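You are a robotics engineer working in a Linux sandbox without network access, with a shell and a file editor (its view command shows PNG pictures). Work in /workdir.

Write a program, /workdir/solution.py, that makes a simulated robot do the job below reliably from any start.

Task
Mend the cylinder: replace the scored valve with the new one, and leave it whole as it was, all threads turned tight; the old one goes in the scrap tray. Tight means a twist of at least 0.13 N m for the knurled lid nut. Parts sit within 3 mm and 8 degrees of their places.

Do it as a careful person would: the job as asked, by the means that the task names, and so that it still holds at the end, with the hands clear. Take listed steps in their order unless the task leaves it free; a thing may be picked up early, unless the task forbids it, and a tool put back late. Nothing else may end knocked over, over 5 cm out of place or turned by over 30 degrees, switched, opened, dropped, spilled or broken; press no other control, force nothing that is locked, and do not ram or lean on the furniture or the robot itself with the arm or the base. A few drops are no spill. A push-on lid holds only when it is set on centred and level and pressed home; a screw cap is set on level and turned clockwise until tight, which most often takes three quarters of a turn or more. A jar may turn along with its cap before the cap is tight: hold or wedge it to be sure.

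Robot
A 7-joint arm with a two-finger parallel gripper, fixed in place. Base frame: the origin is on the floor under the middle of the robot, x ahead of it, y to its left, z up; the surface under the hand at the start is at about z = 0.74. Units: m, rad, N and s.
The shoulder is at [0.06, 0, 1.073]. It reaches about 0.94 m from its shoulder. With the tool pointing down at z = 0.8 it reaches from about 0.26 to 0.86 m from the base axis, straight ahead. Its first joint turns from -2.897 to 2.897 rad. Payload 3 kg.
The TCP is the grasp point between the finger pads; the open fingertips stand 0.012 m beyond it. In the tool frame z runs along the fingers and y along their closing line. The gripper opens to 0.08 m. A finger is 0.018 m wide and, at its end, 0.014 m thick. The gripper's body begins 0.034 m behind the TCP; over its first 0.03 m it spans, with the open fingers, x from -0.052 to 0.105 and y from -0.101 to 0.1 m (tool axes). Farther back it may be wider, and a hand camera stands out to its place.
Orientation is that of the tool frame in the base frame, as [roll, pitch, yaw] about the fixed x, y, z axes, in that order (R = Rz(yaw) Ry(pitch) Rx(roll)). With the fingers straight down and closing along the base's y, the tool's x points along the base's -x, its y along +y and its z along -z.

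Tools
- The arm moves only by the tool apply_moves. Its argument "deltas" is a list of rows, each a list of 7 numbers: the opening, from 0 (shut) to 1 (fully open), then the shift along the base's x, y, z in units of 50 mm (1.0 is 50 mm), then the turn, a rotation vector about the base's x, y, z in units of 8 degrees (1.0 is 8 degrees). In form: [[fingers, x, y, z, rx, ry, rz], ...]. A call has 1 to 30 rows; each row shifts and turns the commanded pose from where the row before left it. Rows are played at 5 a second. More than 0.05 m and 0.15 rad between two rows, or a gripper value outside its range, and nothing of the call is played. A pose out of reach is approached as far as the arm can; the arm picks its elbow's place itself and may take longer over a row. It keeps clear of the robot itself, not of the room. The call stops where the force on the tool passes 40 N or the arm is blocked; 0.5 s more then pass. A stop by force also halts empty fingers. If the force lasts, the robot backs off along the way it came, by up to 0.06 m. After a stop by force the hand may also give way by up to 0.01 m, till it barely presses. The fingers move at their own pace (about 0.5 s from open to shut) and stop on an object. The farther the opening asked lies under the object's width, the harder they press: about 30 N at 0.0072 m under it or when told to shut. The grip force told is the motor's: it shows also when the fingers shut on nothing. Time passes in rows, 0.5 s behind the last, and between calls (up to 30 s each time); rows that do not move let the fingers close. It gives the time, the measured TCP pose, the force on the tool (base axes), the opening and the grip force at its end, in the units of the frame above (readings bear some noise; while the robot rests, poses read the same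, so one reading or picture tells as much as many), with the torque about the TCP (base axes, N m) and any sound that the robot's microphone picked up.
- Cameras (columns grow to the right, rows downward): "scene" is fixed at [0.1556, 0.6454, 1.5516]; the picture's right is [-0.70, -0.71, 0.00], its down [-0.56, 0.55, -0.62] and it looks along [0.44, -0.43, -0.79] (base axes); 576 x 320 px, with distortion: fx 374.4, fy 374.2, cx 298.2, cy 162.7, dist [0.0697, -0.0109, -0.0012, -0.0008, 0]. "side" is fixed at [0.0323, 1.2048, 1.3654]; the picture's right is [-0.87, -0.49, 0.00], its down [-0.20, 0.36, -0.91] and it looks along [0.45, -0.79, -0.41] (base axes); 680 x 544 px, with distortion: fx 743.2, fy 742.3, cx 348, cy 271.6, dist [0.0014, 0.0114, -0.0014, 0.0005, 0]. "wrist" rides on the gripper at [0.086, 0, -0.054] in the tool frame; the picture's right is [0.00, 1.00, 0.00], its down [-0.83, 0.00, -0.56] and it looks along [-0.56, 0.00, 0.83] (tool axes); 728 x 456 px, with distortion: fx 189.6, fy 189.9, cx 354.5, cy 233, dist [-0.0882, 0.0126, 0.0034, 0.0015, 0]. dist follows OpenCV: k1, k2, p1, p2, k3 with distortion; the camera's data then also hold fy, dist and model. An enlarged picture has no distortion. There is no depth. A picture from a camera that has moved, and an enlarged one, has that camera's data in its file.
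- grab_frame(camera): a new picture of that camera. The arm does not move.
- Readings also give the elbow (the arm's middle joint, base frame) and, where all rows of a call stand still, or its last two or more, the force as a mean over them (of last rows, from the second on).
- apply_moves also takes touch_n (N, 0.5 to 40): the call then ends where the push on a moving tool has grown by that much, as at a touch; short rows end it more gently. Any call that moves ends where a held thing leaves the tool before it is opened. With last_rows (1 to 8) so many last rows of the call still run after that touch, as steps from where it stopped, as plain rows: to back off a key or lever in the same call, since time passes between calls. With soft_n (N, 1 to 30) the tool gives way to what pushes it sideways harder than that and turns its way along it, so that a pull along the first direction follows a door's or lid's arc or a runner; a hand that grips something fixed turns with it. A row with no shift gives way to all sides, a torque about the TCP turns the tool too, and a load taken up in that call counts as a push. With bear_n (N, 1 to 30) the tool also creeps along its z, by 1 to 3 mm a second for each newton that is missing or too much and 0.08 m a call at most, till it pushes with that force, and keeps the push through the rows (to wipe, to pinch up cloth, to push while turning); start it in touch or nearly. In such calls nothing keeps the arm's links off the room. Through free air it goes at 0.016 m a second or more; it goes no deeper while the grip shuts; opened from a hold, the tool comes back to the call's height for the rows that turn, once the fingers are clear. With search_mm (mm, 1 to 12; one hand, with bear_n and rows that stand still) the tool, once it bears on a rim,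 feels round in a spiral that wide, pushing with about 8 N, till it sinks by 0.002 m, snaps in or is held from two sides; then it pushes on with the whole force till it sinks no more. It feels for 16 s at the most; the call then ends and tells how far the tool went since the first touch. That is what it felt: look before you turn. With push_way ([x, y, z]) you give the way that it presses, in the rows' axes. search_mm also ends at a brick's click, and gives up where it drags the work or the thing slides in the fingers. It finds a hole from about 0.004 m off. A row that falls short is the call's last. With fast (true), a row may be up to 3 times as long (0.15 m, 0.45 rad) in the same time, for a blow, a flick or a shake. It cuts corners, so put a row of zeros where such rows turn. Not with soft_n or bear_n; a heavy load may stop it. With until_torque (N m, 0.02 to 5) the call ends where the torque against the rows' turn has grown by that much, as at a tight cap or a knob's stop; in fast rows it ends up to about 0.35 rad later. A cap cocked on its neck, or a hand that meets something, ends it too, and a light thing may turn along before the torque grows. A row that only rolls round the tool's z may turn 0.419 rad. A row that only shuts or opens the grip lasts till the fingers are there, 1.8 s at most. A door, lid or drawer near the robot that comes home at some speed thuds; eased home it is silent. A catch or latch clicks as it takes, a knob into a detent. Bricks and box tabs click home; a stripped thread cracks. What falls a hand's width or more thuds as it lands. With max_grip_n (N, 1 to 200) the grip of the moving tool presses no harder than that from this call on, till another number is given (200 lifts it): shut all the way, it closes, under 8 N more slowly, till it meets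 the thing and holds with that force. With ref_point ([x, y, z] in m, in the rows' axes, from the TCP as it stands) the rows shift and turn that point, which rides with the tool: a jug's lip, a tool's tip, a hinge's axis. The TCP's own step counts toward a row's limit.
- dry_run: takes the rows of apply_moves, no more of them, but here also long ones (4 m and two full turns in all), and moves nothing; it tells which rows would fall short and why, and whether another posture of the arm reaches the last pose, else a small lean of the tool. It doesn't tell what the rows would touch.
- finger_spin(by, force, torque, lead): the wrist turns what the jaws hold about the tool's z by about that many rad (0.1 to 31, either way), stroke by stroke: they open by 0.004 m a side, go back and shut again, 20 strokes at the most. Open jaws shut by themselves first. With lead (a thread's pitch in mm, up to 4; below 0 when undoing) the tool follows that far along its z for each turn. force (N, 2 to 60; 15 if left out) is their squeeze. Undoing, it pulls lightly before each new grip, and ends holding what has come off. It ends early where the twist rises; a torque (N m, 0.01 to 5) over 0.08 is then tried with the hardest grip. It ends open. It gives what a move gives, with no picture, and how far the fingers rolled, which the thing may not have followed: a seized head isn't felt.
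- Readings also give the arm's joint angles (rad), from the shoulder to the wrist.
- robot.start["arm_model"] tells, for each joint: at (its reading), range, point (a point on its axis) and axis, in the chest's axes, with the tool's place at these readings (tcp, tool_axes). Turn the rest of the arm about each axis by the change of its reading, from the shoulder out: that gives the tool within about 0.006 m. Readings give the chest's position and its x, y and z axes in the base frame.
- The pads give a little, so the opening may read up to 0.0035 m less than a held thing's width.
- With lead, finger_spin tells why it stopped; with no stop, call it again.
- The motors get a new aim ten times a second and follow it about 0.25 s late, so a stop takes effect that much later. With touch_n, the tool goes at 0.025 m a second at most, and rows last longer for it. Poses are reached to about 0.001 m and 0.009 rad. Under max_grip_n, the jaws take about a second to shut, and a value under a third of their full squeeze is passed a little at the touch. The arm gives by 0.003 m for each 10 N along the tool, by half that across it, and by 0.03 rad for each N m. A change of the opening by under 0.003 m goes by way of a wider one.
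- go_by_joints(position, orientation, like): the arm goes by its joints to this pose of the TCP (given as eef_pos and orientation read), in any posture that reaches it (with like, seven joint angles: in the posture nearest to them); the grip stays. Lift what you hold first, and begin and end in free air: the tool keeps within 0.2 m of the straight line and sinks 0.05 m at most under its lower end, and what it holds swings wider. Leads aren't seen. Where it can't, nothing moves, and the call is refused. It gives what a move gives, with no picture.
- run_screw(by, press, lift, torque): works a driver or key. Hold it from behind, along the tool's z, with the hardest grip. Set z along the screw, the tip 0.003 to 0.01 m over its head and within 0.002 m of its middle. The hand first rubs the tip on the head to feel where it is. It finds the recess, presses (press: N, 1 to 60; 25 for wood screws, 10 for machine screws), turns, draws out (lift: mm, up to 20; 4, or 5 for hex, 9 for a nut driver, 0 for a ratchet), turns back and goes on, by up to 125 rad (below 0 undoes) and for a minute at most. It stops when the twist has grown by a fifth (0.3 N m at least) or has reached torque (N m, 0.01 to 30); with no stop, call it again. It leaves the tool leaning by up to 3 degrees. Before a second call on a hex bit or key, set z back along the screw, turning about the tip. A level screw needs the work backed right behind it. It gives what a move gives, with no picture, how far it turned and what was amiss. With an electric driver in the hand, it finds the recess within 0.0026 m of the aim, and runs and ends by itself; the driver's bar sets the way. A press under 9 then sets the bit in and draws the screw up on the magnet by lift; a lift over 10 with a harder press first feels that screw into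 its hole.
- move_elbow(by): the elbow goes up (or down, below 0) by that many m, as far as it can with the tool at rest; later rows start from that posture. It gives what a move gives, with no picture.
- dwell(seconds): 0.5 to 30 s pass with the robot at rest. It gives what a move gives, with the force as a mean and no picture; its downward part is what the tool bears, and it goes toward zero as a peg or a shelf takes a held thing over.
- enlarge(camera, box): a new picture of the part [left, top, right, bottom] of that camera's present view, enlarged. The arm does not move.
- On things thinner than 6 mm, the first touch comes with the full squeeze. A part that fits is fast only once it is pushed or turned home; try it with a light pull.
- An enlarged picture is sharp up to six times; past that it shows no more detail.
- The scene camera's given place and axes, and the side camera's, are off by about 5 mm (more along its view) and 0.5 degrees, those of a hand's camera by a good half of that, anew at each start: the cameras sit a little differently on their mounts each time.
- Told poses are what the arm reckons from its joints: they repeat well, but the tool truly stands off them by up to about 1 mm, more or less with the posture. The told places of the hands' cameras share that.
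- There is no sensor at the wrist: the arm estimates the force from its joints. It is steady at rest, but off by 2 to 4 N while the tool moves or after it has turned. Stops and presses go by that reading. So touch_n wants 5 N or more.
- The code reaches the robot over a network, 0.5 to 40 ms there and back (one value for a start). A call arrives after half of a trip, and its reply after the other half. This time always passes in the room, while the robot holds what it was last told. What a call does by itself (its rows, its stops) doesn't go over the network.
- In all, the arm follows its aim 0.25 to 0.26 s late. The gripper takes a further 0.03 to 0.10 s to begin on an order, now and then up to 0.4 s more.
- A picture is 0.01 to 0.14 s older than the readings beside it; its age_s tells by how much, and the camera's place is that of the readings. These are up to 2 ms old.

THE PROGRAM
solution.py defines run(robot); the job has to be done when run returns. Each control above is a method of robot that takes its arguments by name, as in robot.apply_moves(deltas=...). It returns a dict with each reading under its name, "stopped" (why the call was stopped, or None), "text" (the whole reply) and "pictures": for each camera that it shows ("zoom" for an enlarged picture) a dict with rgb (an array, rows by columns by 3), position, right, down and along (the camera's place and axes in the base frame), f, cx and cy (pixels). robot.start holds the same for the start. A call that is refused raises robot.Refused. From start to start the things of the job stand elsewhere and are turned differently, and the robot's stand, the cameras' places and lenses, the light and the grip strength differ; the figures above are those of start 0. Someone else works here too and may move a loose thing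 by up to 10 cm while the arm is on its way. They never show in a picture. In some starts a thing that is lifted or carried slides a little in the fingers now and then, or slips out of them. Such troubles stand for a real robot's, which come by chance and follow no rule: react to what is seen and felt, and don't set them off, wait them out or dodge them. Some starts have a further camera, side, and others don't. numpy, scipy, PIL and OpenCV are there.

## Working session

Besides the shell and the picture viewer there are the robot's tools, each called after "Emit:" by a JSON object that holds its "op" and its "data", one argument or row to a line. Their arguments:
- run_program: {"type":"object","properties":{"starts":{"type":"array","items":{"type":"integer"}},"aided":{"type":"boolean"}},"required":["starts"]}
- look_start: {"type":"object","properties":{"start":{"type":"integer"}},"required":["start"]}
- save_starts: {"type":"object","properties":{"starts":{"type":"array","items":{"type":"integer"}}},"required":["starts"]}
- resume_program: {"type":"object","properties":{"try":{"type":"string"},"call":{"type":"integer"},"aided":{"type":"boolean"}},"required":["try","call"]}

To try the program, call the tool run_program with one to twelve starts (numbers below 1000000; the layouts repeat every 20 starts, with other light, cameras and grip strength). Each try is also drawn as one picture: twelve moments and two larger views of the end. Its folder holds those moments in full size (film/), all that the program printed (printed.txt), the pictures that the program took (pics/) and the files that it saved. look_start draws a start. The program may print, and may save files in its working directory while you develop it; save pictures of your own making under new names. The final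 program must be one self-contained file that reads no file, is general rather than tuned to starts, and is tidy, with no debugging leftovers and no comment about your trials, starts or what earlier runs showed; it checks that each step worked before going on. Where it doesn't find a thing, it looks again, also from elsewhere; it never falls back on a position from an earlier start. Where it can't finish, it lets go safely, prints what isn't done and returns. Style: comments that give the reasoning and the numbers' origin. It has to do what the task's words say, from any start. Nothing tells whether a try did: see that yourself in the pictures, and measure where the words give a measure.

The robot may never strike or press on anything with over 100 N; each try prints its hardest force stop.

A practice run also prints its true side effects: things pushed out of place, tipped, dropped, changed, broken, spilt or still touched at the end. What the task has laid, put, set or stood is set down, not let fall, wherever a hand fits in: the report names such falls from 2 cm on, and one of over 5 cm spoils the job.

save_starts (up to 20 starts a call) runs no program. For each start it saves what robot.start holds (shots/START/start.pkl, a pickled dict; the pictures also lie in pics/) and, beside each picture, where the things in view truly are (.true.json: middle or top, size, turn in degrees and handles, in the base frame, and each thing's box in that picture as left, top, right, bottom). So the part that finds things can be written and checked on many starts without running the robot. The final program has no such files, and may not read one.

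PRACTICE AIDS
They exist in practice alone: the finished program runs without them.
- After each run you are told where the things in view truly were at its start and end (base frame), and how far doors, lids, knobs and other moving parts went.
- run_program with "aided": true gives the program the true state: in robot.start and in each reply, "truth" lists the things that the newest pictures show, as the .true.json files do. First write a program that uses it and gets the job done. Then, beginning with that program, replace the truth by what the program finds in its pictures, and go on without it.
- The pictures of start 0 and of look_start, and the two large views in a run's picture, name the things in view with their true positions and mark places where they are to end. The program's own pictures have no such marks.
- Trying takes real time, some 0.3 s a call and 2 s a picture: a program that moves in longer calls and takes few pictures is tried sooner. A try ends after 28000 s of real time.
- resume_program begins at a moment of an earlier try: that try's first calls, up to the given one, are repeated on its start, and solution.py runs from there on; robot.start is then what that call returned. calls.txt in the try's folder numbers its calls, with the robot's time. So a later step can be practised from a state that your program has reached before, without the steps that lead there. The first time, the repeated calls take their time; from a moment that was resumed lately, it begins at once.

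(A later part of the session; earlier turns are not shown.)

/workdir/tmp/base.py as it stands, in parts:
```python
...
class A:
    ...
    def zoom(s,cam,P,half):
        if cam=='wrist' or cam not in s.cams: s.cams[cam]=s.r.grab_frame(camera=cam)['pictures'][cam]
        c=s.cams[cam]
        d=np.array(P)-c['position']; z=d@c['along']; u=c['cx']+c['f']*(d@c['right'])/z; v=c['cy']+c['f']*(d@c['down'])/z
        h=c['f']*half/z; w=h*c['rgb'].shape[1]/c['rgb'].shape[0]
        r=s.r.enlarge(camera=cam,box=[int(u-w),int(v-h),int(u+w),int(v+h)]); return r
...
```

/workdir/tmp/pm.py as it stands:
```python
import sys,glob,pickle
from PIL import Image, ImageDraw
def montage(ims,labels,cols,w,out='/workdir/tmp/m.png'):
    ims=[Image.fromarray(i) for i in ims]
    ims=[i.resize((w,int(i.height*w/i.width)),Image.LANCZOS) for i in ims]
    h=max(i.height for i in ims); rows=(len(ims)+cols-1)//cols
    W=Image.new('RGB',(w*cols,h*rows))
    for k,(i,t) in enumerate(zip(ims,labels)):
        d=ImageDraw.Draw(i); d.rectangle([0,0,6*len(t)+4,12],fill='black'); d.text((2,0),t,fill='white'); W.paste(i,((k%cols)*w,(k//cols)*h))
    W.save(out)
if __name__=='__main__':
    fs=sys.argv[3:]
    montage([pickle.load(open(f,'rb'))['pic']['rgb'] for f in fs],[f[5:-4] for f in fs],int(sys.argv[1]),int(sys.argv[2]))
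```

View /workdir/tmp/m1.png

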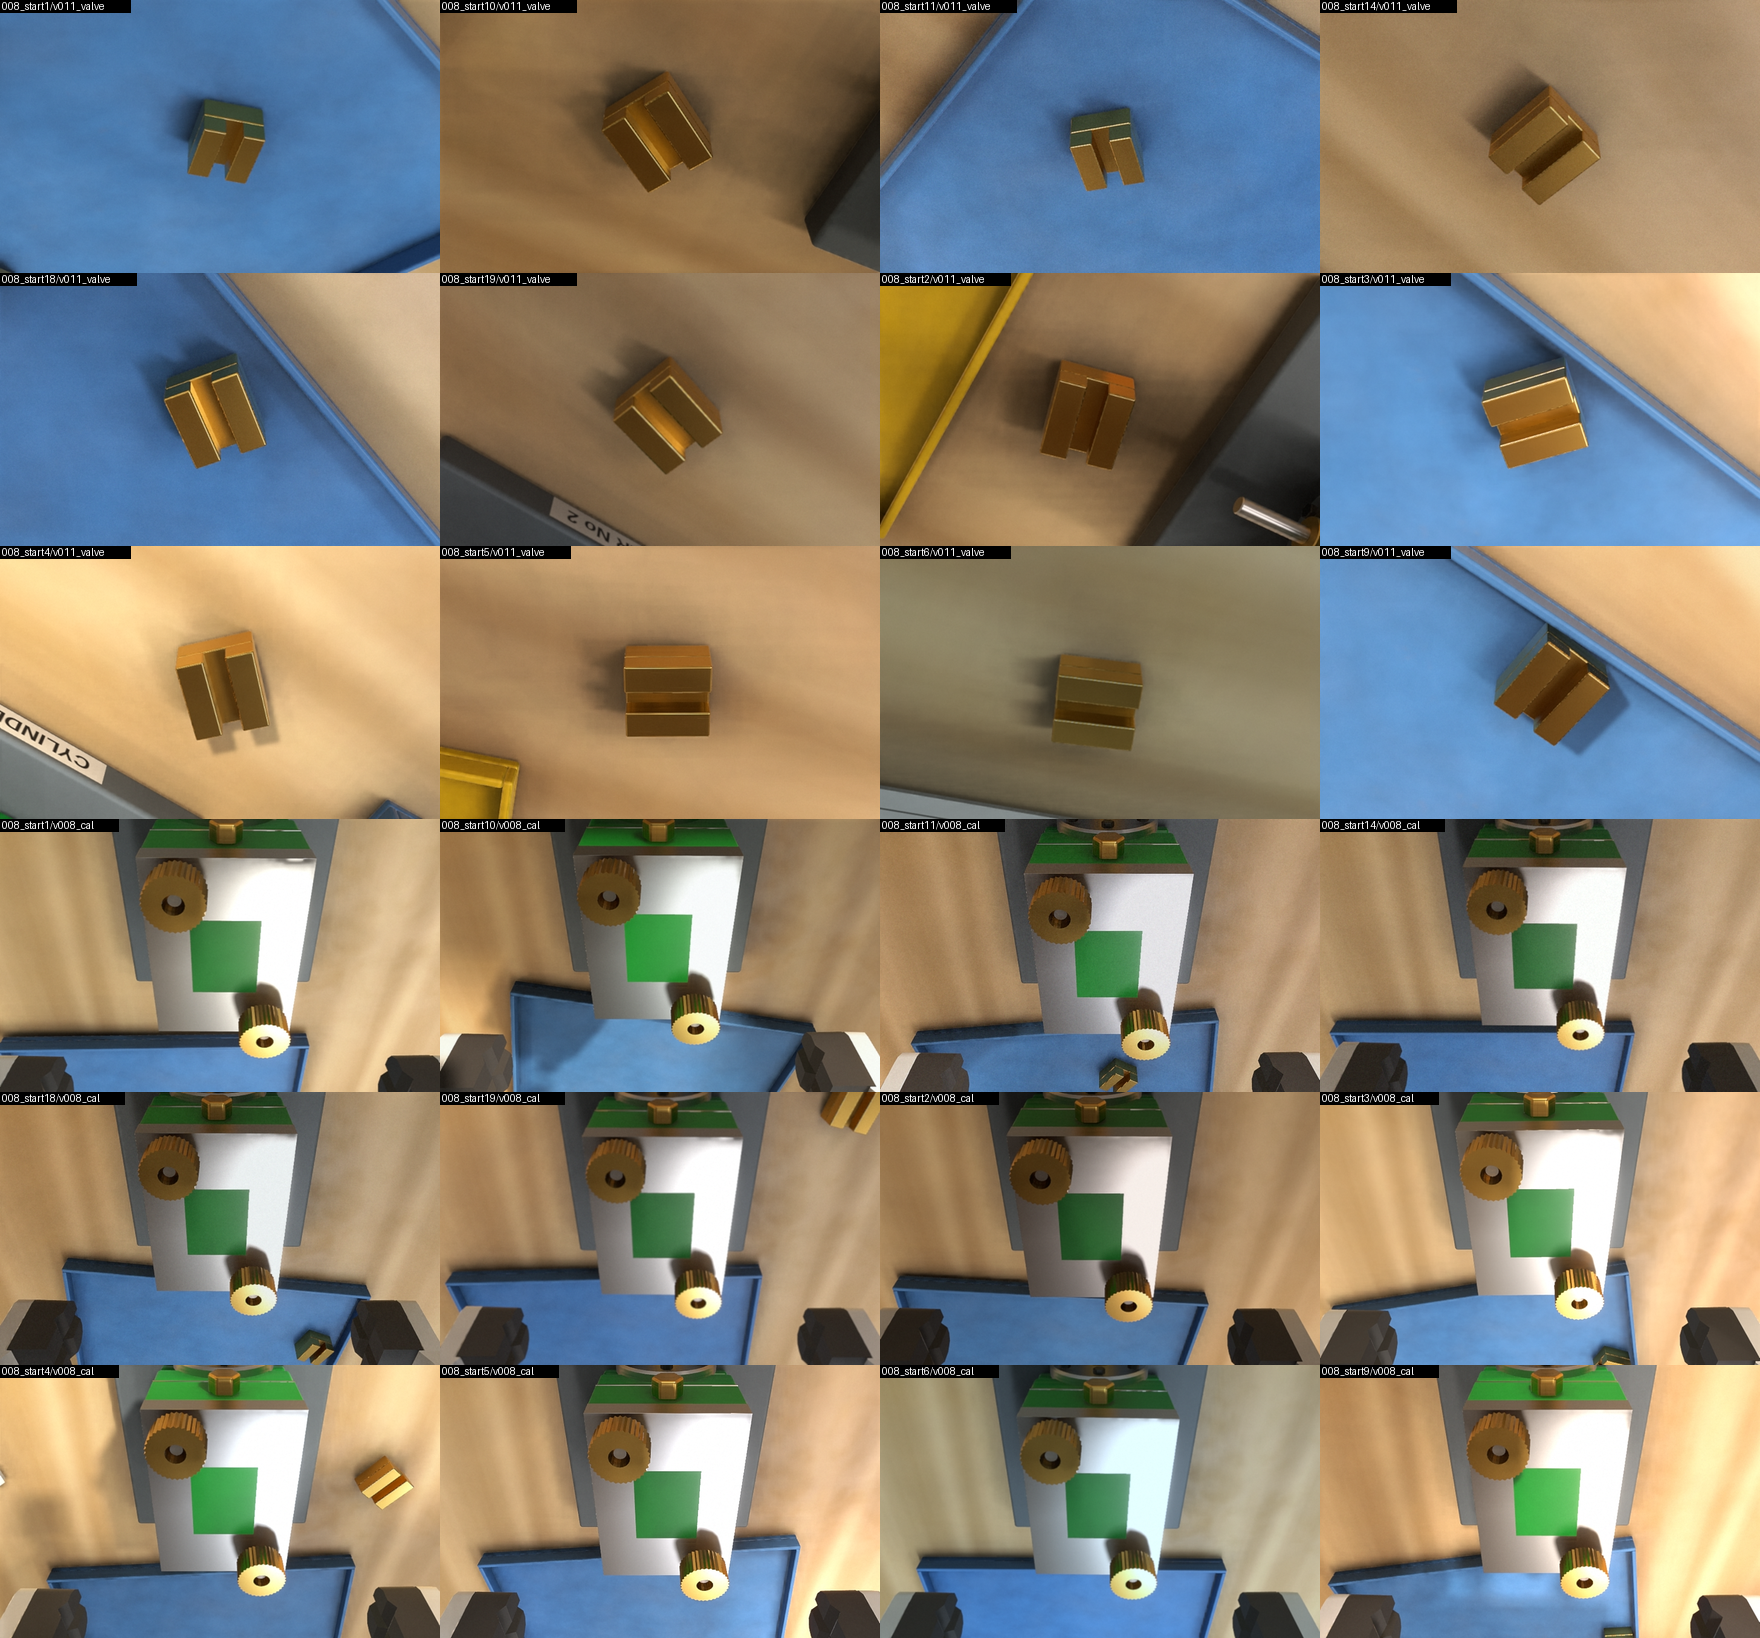

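View /workdir/tmp/m.png

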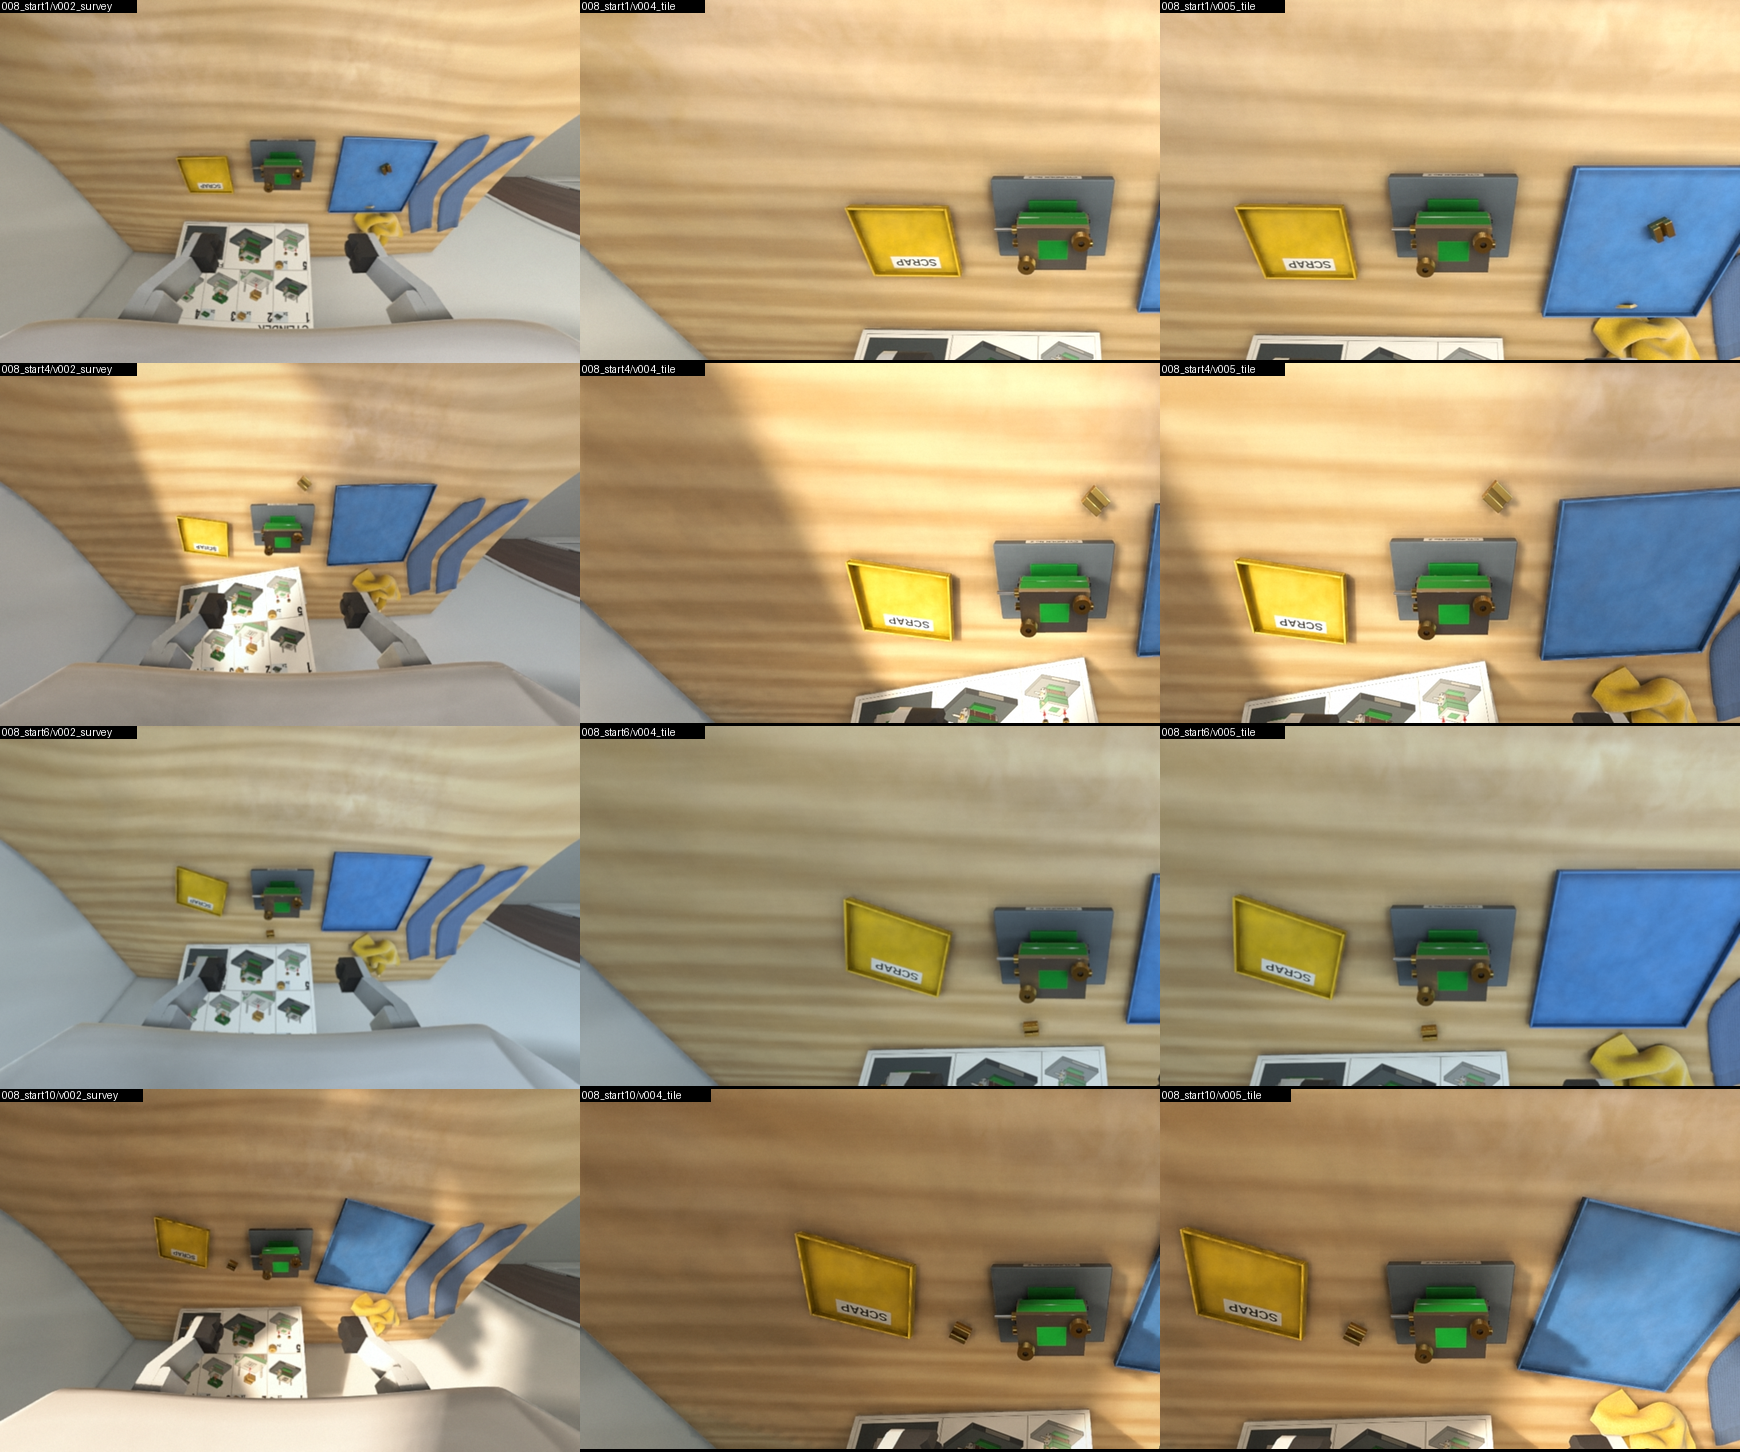

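```bash
cd /workdir; mkdir -p src; cat > src/a_geom.py <<'EOF'
import itertools

import cv2
import numpy as np
from scipy import ndimage
from scipy.spatial.transform import Rotation

MM = 0.001
UP = np.array([0.0, 0.0, 1.0])


class Failed(Exception):
    """A step did not work, and trying it again has not helped."""


class Lost(Exception):
    """The part in hand is gone, or no longer held so that it can be fitted."""


# ---------------------------------------------------------------- poses (4 x 4)

def pose(at=(0, 0, 0), turn=(0, 0, 0)):
    T = np.eye(4)
    T[:3, :3] = cv2.Rodrigues(np.array(turn, float))[0]
    T[:3, 3] = at
    return T


def level(at, yaw):
    return pose(at, (0, 0, yaw))


def inv(T):
    return np.linalg.inv(T)


def apply(T, points):
    return np.asarray(points, float) @ T[:3, :3].T + T[:3, 3]


def shifted(T, by):
    return pose(by) @ T


def at_height(T, z):
    return shifted(T, UP * (z - T[2, 3]))


def yaw_of(T):
    return np.arctan2(T[1, 0], T[0, 0])


def lean_of(T):
    """Angle between the frame's z axis and the vertical, whichever way up."""
    return np.arccos(min(1.0, abs(T[2, 2])))


def turn_between(A, B):
    """Rotation vector, in base axes, that takes A's axes to B's."""
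    return Rotation.from_matrix(B[:3, :3] @ A[:3, :3].T).as_rotvec()


def wrap(angle, period=2 * np.pi):
    return (angle + period / 2) % period - period / 2


def norm(v):
    return np.linalg.norm(v, axis=-1)

EOF
cat > src/c_vision.py <<'EOF'

# ---------------------------------------------------------------- seeing

class View:
    """A picture without distortion, and the camera that took it."""

    def __init__(self, picture, mount_error=np.eye(4), screens=()):
        self.rgb, self.f = picture["rgb"], picture["f"]
        self.centre = np.array([picture["cx"], picture["cy"]])
        self.told = np.eye(4)
        axes = np.column_stack([picture[k] for k in ("right", "down", "along")])
        self.told[:3, :3] = Rotation.from_matrix(axes).as_matrix()
        self.told[:3, 3] = picture["position"]
        self.camera = self.told @ mount_error
        self.screens = list(screens)    # (shape, pose) of what may stand in the way
        if "dist" in picture:
            K = np.array([[self.f, 0, picture["cx"]], [0, self.f, picture["cy"]], [0, 0, 1]])
            self.rgb = cv2.undistort(self.rgb, K, np.array(picture["dist"], float))
        self.slopes = slopes(self.rgb)

    def project(self, points):
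        p = apply(inv(self.camera), points)
        return self.centre + self.f * p[..., :2] / np.maximum(p[..., 2:], 1e-3)

    def on_plane(self, pixels, z):
        xy = (np.asarray(pixels, float) - self.centre) / self.f
        ray = np.concatenate([xy, np.ones_like(xy[..., :1])], -1) @ self.camera[:3, :3].T
        return self.camera[:3, 3] + ray * (z - self.camera[2, 3]) / ray[..., 2:]

    def pixel_size(self, point):
        return max(apply(inv(self.camera), point)[2], 0.02) / self.f

    def sees(self, points):
        pixels = self.project(points)
        seen = np.all((pixels > 3) & (pixels < np.array(self.rgb.shape[1::-1]) - 4), -1)
        for shape, T in self.screens:
            seen &= ~shape.hides(T, points, self.camera[:3, 3])
        return seen

    def colours(self, points):
        """Hue (degrees), saturation and value (0 to 1) at those points that are seen."""
        pixels = self.project(points[self.sees(points)])
        if len(pixels) == 0:
            return np.zeros((3, 1))
        return hsv(sample(self.rgb, pixels[None]))[:, 0]


def sample(image, pixels):
    return cv2.remap(image, pixels.astype(np.float32), None, cv2.INTER_LINEAR,
                     borderMode=cv2.BORDER_REPLICATE)


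def hsv(rgb):
    return np.moveaxis(cv2.cvtColor(rgb.astype(np.float32) / 255, cv2.COLOR_RGB2HSV), -1, 0)


def slopes(rgb):
    """Gradients of the colours' logarithms: an edge is as strong in shade as in sun."""
    image = cv2.GaussianBlur(np.log(rgb.astype(np.float32) + 20), (0, 0), 0.9)
    return cv2.Scharr(image, -1, 1, 0) / 32, cv2.Scharr(image, -1, 0, 1) / 32


def edge_strength(gx, gy, nx, ny):
    """0 to 1: how clearly the colour changes along the normal, and only along it.

    Wood grain and sensor noise stay under 0.01 a pixel; the parts' edges pass 0.03.
    """
    slope = np.maximum(norm(gx * nx + gy * ny) - 1.5 * norm(gy * nx - gx * ny), 0)
    return slope ** 2 / (slope ** 2 + 0.02 ** 2), slope


def match_edges(view, shape, T, reach):
    """For each seen edge point of a shape, the picture's edge within reach (m) of it.

    Returns the points (shape's frame), their normals and matches in the picture,
    and the strength of each match.
    """
    local, along = shape.outline(apply(inv(T), view.camera[:3, 3]))
    seen = view.sees(apply(T, local))
    local, along = local[seen], along[seen]
    if len(local) < 10:
        return np.zeros((0, 3)), np.zeros((0, 2)), np.zeros((0, 2)), np.zeros(0)
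    pixels = view.project(apply(T, local))
    tangent = view.project(apply(T, local + 0.1 * MM * along)) - pixels
    normal = tangent[:, ::-1] * [1, -1] / (norm(tangent)[:, None] + 1e-9)
    span = max(reach / view.pixel_size(T[:3, 3]), 1.5)
    steps = np.linspace(-span, span, 2 * int(np.ceil(max(span, 6))) + 1)
    probes = pixels[:, None] + steps[:, None] * normal[:, None]
    gx, gy = (sample(g, probes) for g in view.slopes)
    strength, slope = edge_strength(gx, gy, normal[:, None, :1], normal[:, None, 1:])
    peak = (slope[:, 1:-1] >= slope[:, :-2]) & (slope[:, 1:-1] > slope[:, 2:])
    merit = peak * strength[:, 1:-1] * (1 - 0.5 * (steps[1:-1] / span) ** 2)
    rows, best = np.arange(len(local)), merit.argmax(1) + 1
    before, top, after = (slope[rows, best + k] for k in (-1, 0, 1))
    vertex = np.clip((after - before) / (2 * (2 * top - before - after) + 1e-9), -0.5, 0.5)
    found = pixels + (steps[best] + vertex * (steps[1] - steps[0]))[:, None] * normal
    return local, normal, found, strength[rows, best] * peak[rows, best - 1]


def robust_step(residuals, count, weights, scale, stiffness, pull=0.0):
    """Gauss-Newton from zero for count unknowns; misses beyond scale lose their say."""
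    r = residuals(np.zeros(count))
    J = np.column_stack([(residuals(1e-5 * e) - r) / 1e-5 for e in np.eye(count)])
    x = np.zeros(count)
    for _ in range(4):
        w = weights / (1 + ((r + J @ x) / scale) ** 2) ** 2
        x = -np.linalg.solve(J.T @ (w[:, None] * J) + np.diag(stiffness),
                             J.T @ (w * r) + stiffness * pull)
    return x


ON_BENCH = (0, 1, 5)            # what a fit may change, of x, y, z and the turns about them
UPRIGHT = (0, 1, 2, 5)
FREE = (0, 1, 2, 3, 4, 5)


def nudged(T, x, freedom, axes=np.eye(3)):
    change = np.zeros(6)
    change[list(freedom)] = x
    moved = pose(turn=axes @ change[3:]) @ T
    moved[:3, 3] = T[:3, 3] + axes @ change[:3]
    return moved


def support(view, shape, T):
    """The share of a shape's edges in view that the picture shows within 0.45 mm."""
    strength = match_edges(view, shape, T, 0.45 * MM)[3]
    return strength.sum() / max(len(strength), 0.25 * len(shape.points))


def fit(views, shape, T, freedom, reaches=(2, 1.5, 1, 0.7, 0.5, 0.5), axes=np.eye(3)):
    """Draws a pose onto the pictures' edges (reaches in mm); gives it and its support."""
    for reach in reaches:
        matches = [match_edges(view, shape, T, reach * MM) for view in views]
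        sizes = [view.pixel_size(T[:3, 3]) for view in views]

        def misses(x):
            moved = nudged(T, x, freedom, axes)
            return np.concatenate([size * np.sum((view.project(apply(moved, p)) - q) * n, 1)
                                   for view, size, (p, n, q, _) in zip(views, sizes, matches)])

        weights = np.concatenate([m[3] for m in matches])
        damping = np.array([0.02, 0.02, 0.02, 1e-5, 1e-5, 1e-5])[list(freedom)]
        scale = max(0.7 * reach * MM, min(sizes))
        T = nudged(T, robust_step(misses, len(freedom), weights, scale, damping), freedom, axes)
    return T, np.mean([support(view, shape, T) for view in views])


def calibrate(views, shape, T, freedom):
    """Finds how the wrist camera truly sits, from views of one thing from all round.

    A mount error turns with the wrist while the thing stays, so the two can be told
    apart. Returns the error, the thing's pose and the worst support among the views.
    """
    error = np.zeros(6)
    # The mount is off by about 3 mm and 0.3 degrees; misses are counted in pixels.
    stiffness = np.r_[np.full(3, 0.003 ** -2), np.full(3, 0.005 ** -2), np.ones(len(freedom))] * 9

    def mount(e):
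        for view in views:
            view.camera = view.told @ pose(e[:3], e[3:])

    # The first matches come from each view's own fit, which absorbs the mount error.
    mount(error)
    own = [max((fit([view], shape, guess, UPRIGHT) for guess in search(view, shape, T, 0.015)),
               key=lambda found: found[1], default=(T, 0))[0] for view in views]
    for reach in (0.6, 0.8, 0.5, 0.4, 0.4):
        matches = [match_edges(view, shape, S, reach * MM) for view, S in zip(views, own)]

        def misses(x):
            mount(error + x[:6])
            moved = nudged(T, x[6:], freedom)
            return np.concatenate([np.sum((view.project(apply(moved, p)) - q) * n, 1)
                                   for view, (p, n, q, _) in zip(views, matches)])

        x = robust_step(misses, len(stiffness), np.concatenate([m[3] for m in matches]),
                        1.5 if own[0] is T else 100, stiffness,
                        np.r_[error, np.zeros(len(freedom))])
        error, T = error + x[:6], nudged(T, x[6:], freedom)
        mount(error)
        own = [T] * len(views)
    return pose(error[:3], error[3:]), T, min(support(view, shape, T) for view in views)


def plan_view(view, middle, radius, cell):
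    """The picture redrawn on the level plane through middle, and that grid's points."""
    ticks = np.arange(-int(radius / cell), int(radius / cell) + 1) * cell
    x, y = np.meshgrid(ticks, ticks)
    grid = np.stack([x, y, 0 * x], -1) + middle
    shrink = cell / view.pixel_size(middle)
    rgb = cv2.GaussianBlur(view.rgb, (0, 0), 0.4 * shrink) if shrink > 1.3 else view.rgb
    return sample(rgb, view.project(grid)), grid


def search(view, shape, T, radius, count=3):
    """The likeliest poses of a shape lying as T does, but anywhere within radius, at any yaw.

    Redrawn on the plane of the shape's top, that face looks the same everywhere, so one
    template for each yaw can be slid over maps of the edges in twelve directions.
    """
    top = apply(T, shape.points)[:, 2].max() if shape.face is None else T[2, 3] + shape.face
    middle = np.r_[T[:2, 3], top]
    cell = max(shape.radius / 45, radius / 300, 0.6 * view.pixel_size(middle))
    near, margin = int(radius / cell), int(1.6 * shape.radius / cell) + 2
    gx, gy = slopes(plan_view(view, middle, (near + margin + 0.5) * cell, cell)[0])
    maps = [cv2.blur(cv2.dilate(edge_strength(0.6 * gx, 0.6 * gy, np.float32(np.cos(a)),
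                                              np.float32(np.sin(a)))[0], None), (3, 3))
            for a in np.arange(12) * np.pi / 12]
    size = 2 * near + 1
    best, best_yaw = np.zeros((size, size), np.float32), np.zeros((size, size))
    for yaw in np.arange(0, shape.symmetry, np.radians(5)):
        turned = nudged(T, [yaw], [5])
        local, along = shape.outline(apply(inv(turned), view.camera[:3, 3]))
        points, ahead = apply(turned, local), apply(turned, local + MM * along)
        keep = np.flatnonzero(abs(points[:, 2] - top) < (MM if radius > 0.04 else 1))
        keep = keep[::len(keep) // 100 + 1]
        points, ahead = (view.on_plane(view.project(p[keep]), top) for p in (points, ahead))
        bins = np.round(np.arctan2(*(ahead - points)[:, 1::-1].T) * 12 / np.pi + 6).astype(int) % 12
        cells = np.clip(np.round((points - middle)[:, :2] / cell).astype(int), -margin, margin)
        score = np.zeros_like(best)
        for (i, j), b in zip(cells + margin, bins):
            score += maps[b][j:j + size, i:i + size]
        score /= max(len(bins), 1)
        best_yaw[score > best] = yaw
        best = np.maximum(best, score)
    peaks = np.argwhere((best == ndimage.maximum_filter(best, int(0.5 * shape.radius / cell) + 2))
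                        & (best > 0.2))
    peaks = sorted(map(tuple, peaks), key=lambda p: -best[p])[:count]
    return [nudged(T, [(i - near) * cell, (j - near) * cell, best_yaw[j, i]], ON_BENCH)
            for j, i in peaks]

EOF
cat > src/b_shapes.py <<'EOF'

# ---------------------------------------------------------------- shapes

class Shape:
    """A thing's sharp edges, and the solids that can hide them. Built in mm, kept in m."""

    def __init__(self, size=(0, 0, 0), symmetry=np.pi, face=None):
        self.size = np.array(size) * MM
        self.radius = norm(self.size[:2]) / 2
        self.symmetry = symmetry        # the turn about z after which it looks the same
        self.face = face                # height of the face to search by, if not the top
        self.points, self.along = np.zeros((0, 3)), np.zeros((0, 3))
        self.boxes, self.rounds = [], []

    def _add(self, points, along):
        self.points = np.vstack([self.points, points * MM])
        self.along = np.vstack([self.along, np.broadcast_to(along, points.shape)])
        return self

    def line(self, a, b):
        a, b = np.array(a, float), np.array(b, float)
        count = max(int(norm(b - a) / max(1.0, self.radius / MM / 35)), 2)
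        return self._add(np.linspace(a, b, count + 2)[1:-1], (b - a) / norm(b - a))

    def rectangle(self, length, width, z, y=0.0):
        corners = [(sx * length / 2, y + sy * width / 2, z)
                   for sx, sy in ((-1, -1), (1, -1), (1, 1), (-1, 1))]
        for k in range(4):
            self.line(corners[k - 1], corners[k])
        return self

    def circle(self, diameter, z, at=(0, 0)):
        a = np.linspace(0, 2 * np.pi, int(4 * diameter), endpoint=False)
        ring = np.column_stack([np.cos(a), np.sin(a), 0 * a])
        return self._add(ring * diameter / 2 + [*at, z], np.cross(UP, ring))

    def solid(self, low, high):
        self.boxes.append((np.minimum(low, high) * MM, np.maximum(low, high) * MM))
        return self

    def block(self, length, width, foot, top, y=0.0):
        self.rectangle(length, width, top, y).rectangle(length, width, foot, y)
        for x, side in itertools.product((-length / 2, length / 2), (y - width / 2, y + width / 2)):
            self.line((x, side, foot), (x, side, top))
        return self.solid((-length / 2, y - width / 2, foot), (length / 2, y + width / 2, top))

    def round(self, diameter, foot, top, at=(0, 0)):
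        self.rounds.append((np.array(at) * MM, diameter / 2 * MM, foot * MM, top * MM))
        return self

    def outline(self, eye):
        """Edge points and directions seen from eye (own frame), round flanks included."""
        points, along = [self.points], [self.along]
        for at, radius, foot, top in self.rounds:
            to_eye = eye[:2] - at
            spread = np.arccos(min(radius / (norm(to_eye) + 1e-9), 1.0))
            for a in np.arctan2(to_eye[1], to_eye[0]) + np.array([-spread, spread]):
                xy = at + radius * np.array([np.cos(a), np.sin(a)])
                points.append(np.linspace([*xy, foot], [*xy, top], int((top - foot) / MM))[1:-1])
                along.append(np.tile(UP, (len(points[-1]), 1)))
        points, along = np.vstack(points), np.vstack(along)
        sight = (eye - points) / norm(eye - points)[:, None]
        seen = ~self.hides(np.eye(4), points, eye) & (norm(np.cross(sight, along)) > 0.25)
        return points[seen], along[seen]

    def hides(self, T, points, eye):
        """Which points the solids, standing at T, hide from eye."""
        skin = 0.05 * MM                # an edge must not be hidden by its own solid
        p = apply(inv(T), points)
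        ray = apply(inv(T), eye) - p + 1e-12
        hidden = np.zeros(p.shape[:-1], bool)
        for low, high in self.boxes:
            a, b = (low + skin - p) / ray, (high - skin - p) / ray
            hidden |= (np.maximum(np.minimum(a, b).max(-1), 0)
                       < np.minimum(np.maximum(a, b).min(-1), 1))
        for at, radius, foot, top in self.rounds:
            q, d = p[..., :2] - at, ray[..., :2]
            nearest = -np.sum(q * d, -1) / norm(d) ** 2
            gap = norm(q + nearest[..., None] * d)
            half = np.sqrt(np.maximum((radius - skin) ** 2 - gap ** 2, 0)) / norm(d)
            a, b = (foot + skin - p[..., 2]) / ray[..., 2], (top - skin - p[..., 2]) / ray[..., 2]
            hidden |= (np.maximum(np.maximum(nearest - half, np.minimum(a, b)), 0)
                       < np.minimum(nearest + half, np.maximum(a, b)))
        return hidden

EOF
cat > tmp/dev.py <<'EOF'
import glob,pickle,sys,time,json
sys.path.insert(0,'/workdir/tmp')
from pm import montage
for f in sorted(glob.glob('/workdir/src/[a-c]*.py')): exec(compile(open(f).read(),f,'exec'))
np.set_printoptions(precision=2,suppress=True,linewidth=200)
L=lambda f: pickle.load(open(f,'rb'))
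def tr(d,name): return [t for t in d['truth'] if t['name']==name and 'centre' in t]
def TT(t): return level(t['centre'],np.radians(t['yaw']))
def draw(view,shape,T,im=None,col=(255,0,255)):
    im=view.rgb.copy() if im is None else im
    p,_=shape.outline(apply(inv(T),view.camera[:3,3])); p=apply(T,p)
    for u,v in view.project(p[view.sees(p)]): cv2.circle(im,(int(round(u*16)),int(round(v*16))),14,col,-1,cv2.LINE_AA,4)
    return im
EOF
cat > tmp/t1.py <<'EOF'
exec(open('/workdir/tmp/dev.py').read())
STUDS=[(29,15),(-29,-15)]
S=Shape((76,54,8),face=4*MM).block(76,54,-4,4).rectangle(30,24,4)
for s in STUDS: S.round(19,4,17,s)
ims=[]
for run in sorted(glob.glob('runs/008*'))[:12]:
    ds=[L(f) for f in sorted(glob.glob(run+'/*cal.pkl'))]
    vs=[View(d['pic']) for d in ds]; T0=TT(tr(ds[0],'valve chest lid')[0])
    t=time.time(); E,T,s=calibrate(vs,S,T0,ON_BENCH)
    print(run,E[:3,3]*1e3,np.degrees(turn_between(np.eye(4),E)),(T-T0)[:3,3]*1e3,np.degrees(wrap(yaw_of(T)-yaw_of(T0),np.pi)).round(2),np.array([support(v,S,T) for v in vs]),round(time.time()-t,1))
    if len(ims)<6:
        for v in vs[1:4]:
            for z in (4,17):
                im=plan_view(v,T[:3,3]+UP*z*MM,0.045,0.00015)[0]; ims.append(im)
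montage(ims,['']*6,3,601)
EOF
python3 tmp/t1.py
```

```text
runs/008_start1 [-1.23  0.44  8.77] [ 0.15  0.27 -0.28] [-0.01  0.53  0.  ] 0.46 [0.86 0.87 0.85 0.73 0.84] 0.3
runs/008_start10 [1.34 1.65 2.15] [-0.19  0.21 -0.39] [-0.5  -0.41  0.  ] 0.62 [0.85 0.84 0.81 0.65 0.87] 0.3
runs/008_start11 [-3.02 -3.11  1.09] [ 0.14  0.17 -0.59] [-0.18  1.08  0.  ] 0.64 [0.84 0.27 0.69 0.85 0.86] 0.3
runs/008_start14 [-0.33 -1.36 -1.79] [-0.2  -0.14 -0.09] [-0.41 -0.16  0.  ] -0.06 [0.32 0.88 0.78 0.87 0.84] 0.3
runs/008_start18 [ 2.    2.44 -2.33] [ 0.1  -0.04  0.34] [-0.31  0.97  0.  ] -0.57 [0.82 0.87 0.6  0.87 0.87] 0.3
runs/008_start19 [-1.31  1.95 -3.28] [ 0.16  0.1  -0.52] [ 0.6  -0.45  0.  ] 0.35 [0.62 0.38 0.83 0.8  0.82] 0.3
runs/008_start2 [ 3.63  1.21 -0.78] [ 0.29  0.13 -0.25] [ 0.44 -0.54  0.  ] 0.07 [0.85 0.87 0.87 0.86 0.83] 0.3
runs/008_start3 [1.04 1.73 1.68] [-0.04 -0.06  0.22] [ 0.48 -0.72  0.  ] 0.1 [0.85 0.23 0.87 0.72 0.86] 0.3
runs/008_start4 [-0.76  0.14  0.6 ] [-0.01  0.15  0.34] [0.68 0.8  0.  ] -0.08 [0.87 0.88 0.85 0.87 0.83] 0.3
runs/008_start5 [-1.63 -0.29  2.53] [0.28 0.12 0.09] [0.26 0.48 0.  ] 0.17 [0.84 0.87 0.89 0.85 0.85] 0.3
runs/008_start6 [ 1.81 -2.19 -2.68] [ 0.15 -0.15  0.14] [-0.31 -0.81  0.  ] -0.29 [0.84 0.84 0.85 0.09 0.84] 0.3
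runs/008_start9 [-0.55  0.32  3.02] [-0.05 -0.27  0.88] [-1.    1.47  0.  ] -0.97 [0.77 0.87 0.85 0.85 0.81] 0.3
```

View /workdir/tmp/m.png

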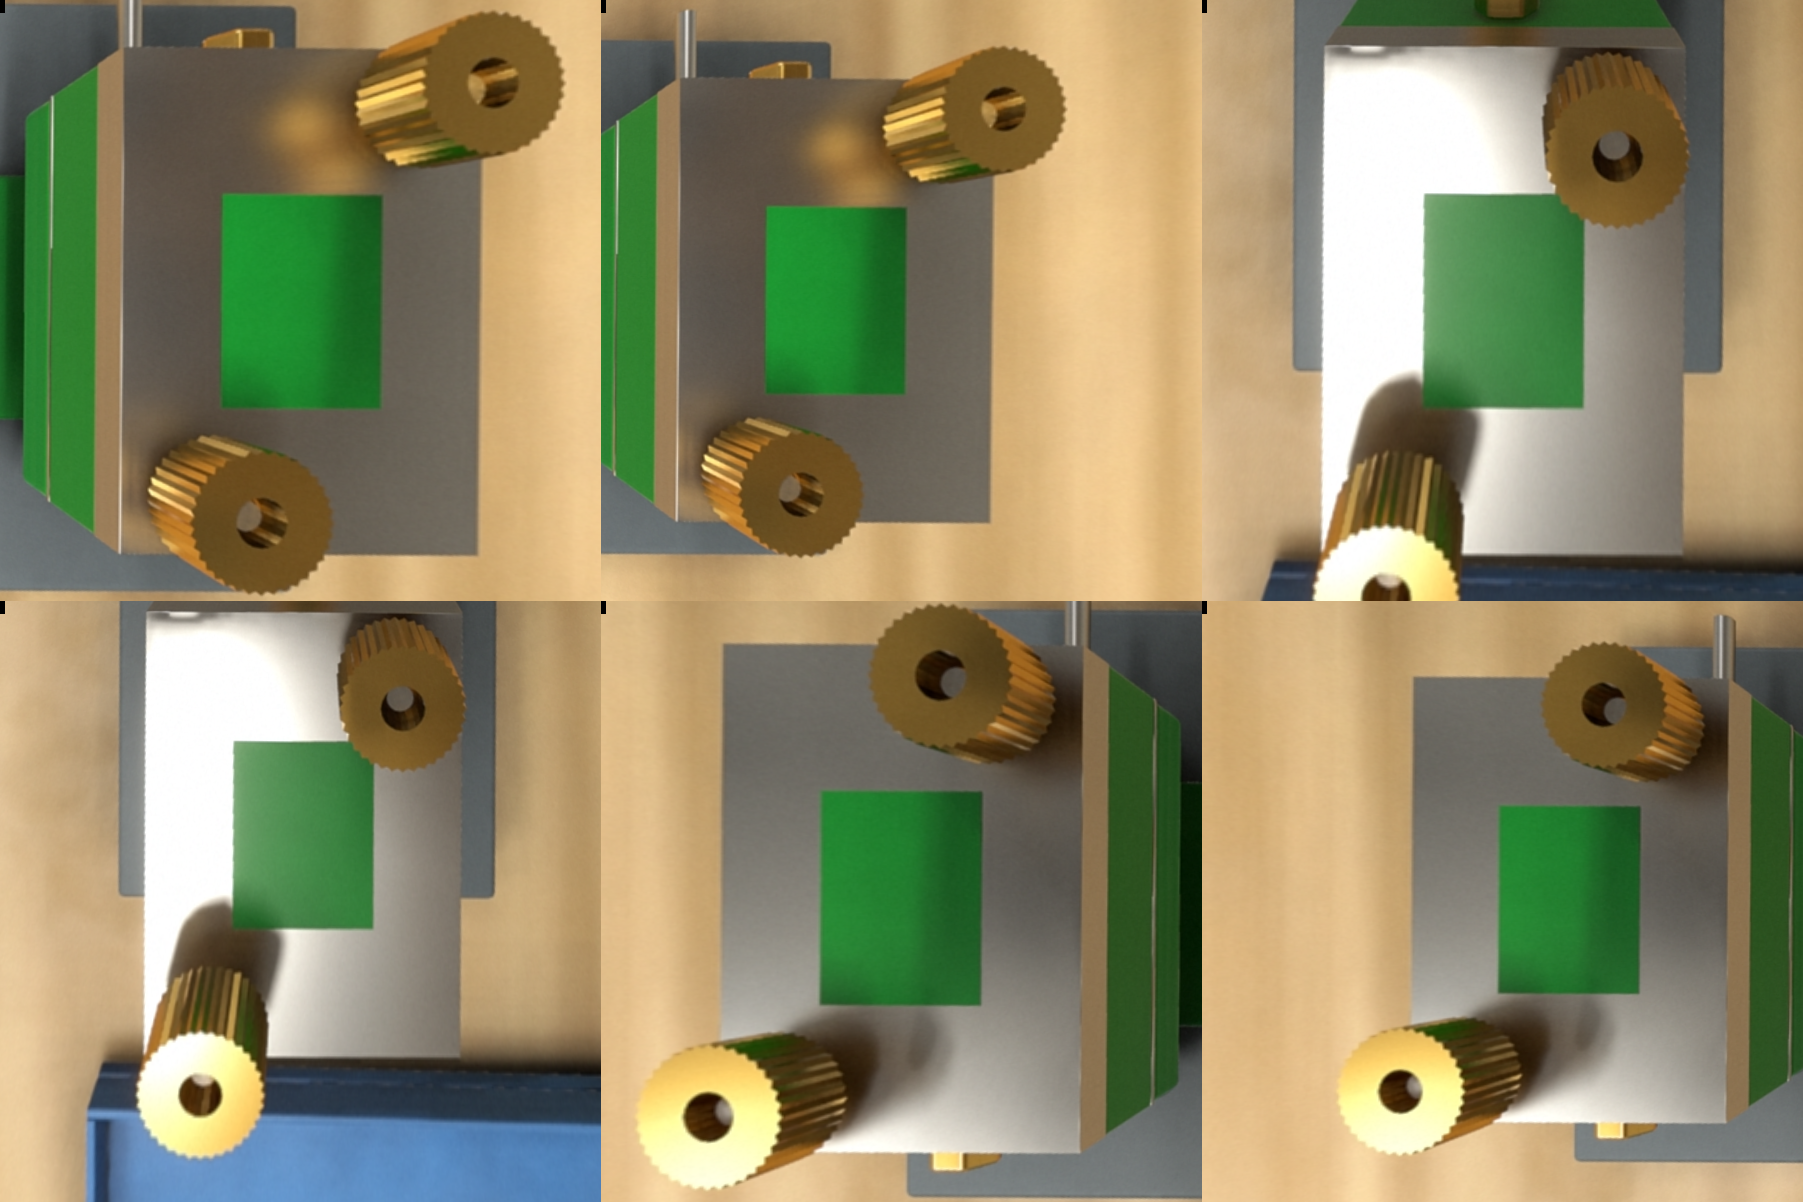

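```bash
cd /workdir; cat >> tmp/dev.py <<'EOF'
def PV(f):
    j=json.load(open(f+'.json')); j['rgb']=cv2.imread(f+'.png')[:,:,::-1].copy(); return View(j)
EOF
cat > tmp/t2.py <<'EOF'
exec(open('/workdir/tmp/dev.py').read())
ims=[]
S=Shape((76,54,18)).block(76,54,-9,9)
v=PV('runs/006_start0/pics/068_zoom')
T=level([.605,.345,.811],-np.pi/2); T=search(v,S,T,0.01)[0]; T,s=fit([v],S,T,UPRIGHT); print(T[:3,3]*1e3,s)
ims.append(plan_view(v,T[:3,3]+UP*9*MM,0.045,0.00015)[0])
S=Shape((76,54,8)).block(76,54,-4,4).rectangle(32,24,4)
v=PV('runs/006_start0/pics/064_zoom')
T=level([.47,.401,.744],-np.pi/2); T=search(v,S,T,0.01)[0]; T,s=fit([v],S,T,UPRIGHT); print(T[:3,3]*1e3,s)
ims.append(plan_view(v,T[:3,3]+UP*4*MM,0.045,0.00015)[0])
v=PV('runs/003_start0/pics/007_zoom')
for g in (6,6.5,7,7.5):
  for h in (-1.5,-1,-.5,0,0.5):
    S=Shape((24,22,15)).block(24,22,-7.5,h)
    for y in (-1,1): S.block(24,(22-g)/2,h,7.5,y*(22+g)/4)
    T=level([.591,.543,.7515],0); T=search(v,S,T,0.01)[0]; T,s=fit([v],S,T,UPRIGHT)
    p,n,q,w=match_edges(v,S,T,0.0007); r=np.sum((v.project(apply(T,p))-q)*n,1)*v.pixel_size(T[:3,3])*1e3
    print(g,h,T[:3,3]*1e3,np.degrees(yaw_of(T)).round(1),s.round(2),(np.sum(w*abs(r))/w.sum()).round(3))
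    if g==7 and h==0: ims.append(draw(v,S,T))
montage(ims,['']*6,3,601)
EOF
python3 tmp/t2.py
```

```text
[602.58 344.96 806.3 ] 0.9257777832995686
[467.7  399.88 739.85] 0.7589420435826049
6 -1.5 [591.52 543.68 745.3 ] 49.6 0.87 0.11
6 -1 [591.38 543.7  745.53] 49.6 0.87 0.102
6 -0.5 [591.27 543.71 745.73] 49.6 0.89 0.119
6 0 [591.16 543.73 745.92] 49.6 0.91 0.125
6 0.5 [591.42 543.67 745.5 ] 49.7 0.92 0.104
6.5 -1.5 [591.51 543.68 745.4 ] 49.8 0.87 0.133
6.5 -1 [591.34 543.69 745.7 ] 49.7 0.88 0.121
6.5 -0.5 [591.22 543.7  745.92] 49.8 0.92 0.107
6.5 0 [591.12 543.7  746.06] 49.7 0.92 0.112
6.5 0.5 [591.39 543.67 745.51] 49.8 0.92 0.095
7 -1.5 [591.37 543.65 745.86] 49.7 0.89 0.137
7 -1 [591.21 543.66 746.14] 49.7 0.9 0.118
7 -0.5 [591.13 543.68 746.19] 49.8 0.91 0.115
7 0 [591.15 543.71 745.94] 49.9 0.91 0.13
7 0.5 [591.21 543.71 745.63] 50.2 0.9 0.142
7.5 -1.5 [591.49 543.65 745.44] 49.8 0.87 0.141
7.5 -1 [591.35 543.67 745.59] 49.8 0.85 0.121
7.5 -0.5 [591.24 543.71 745.72] 49.8 0.86 0.12
7.5 0 [591.14 543.73 745.84] 50.0 0.86 0.143
7.5 0.5 [591.22 543.69 745.72] 50.3 0.84 0.152
```

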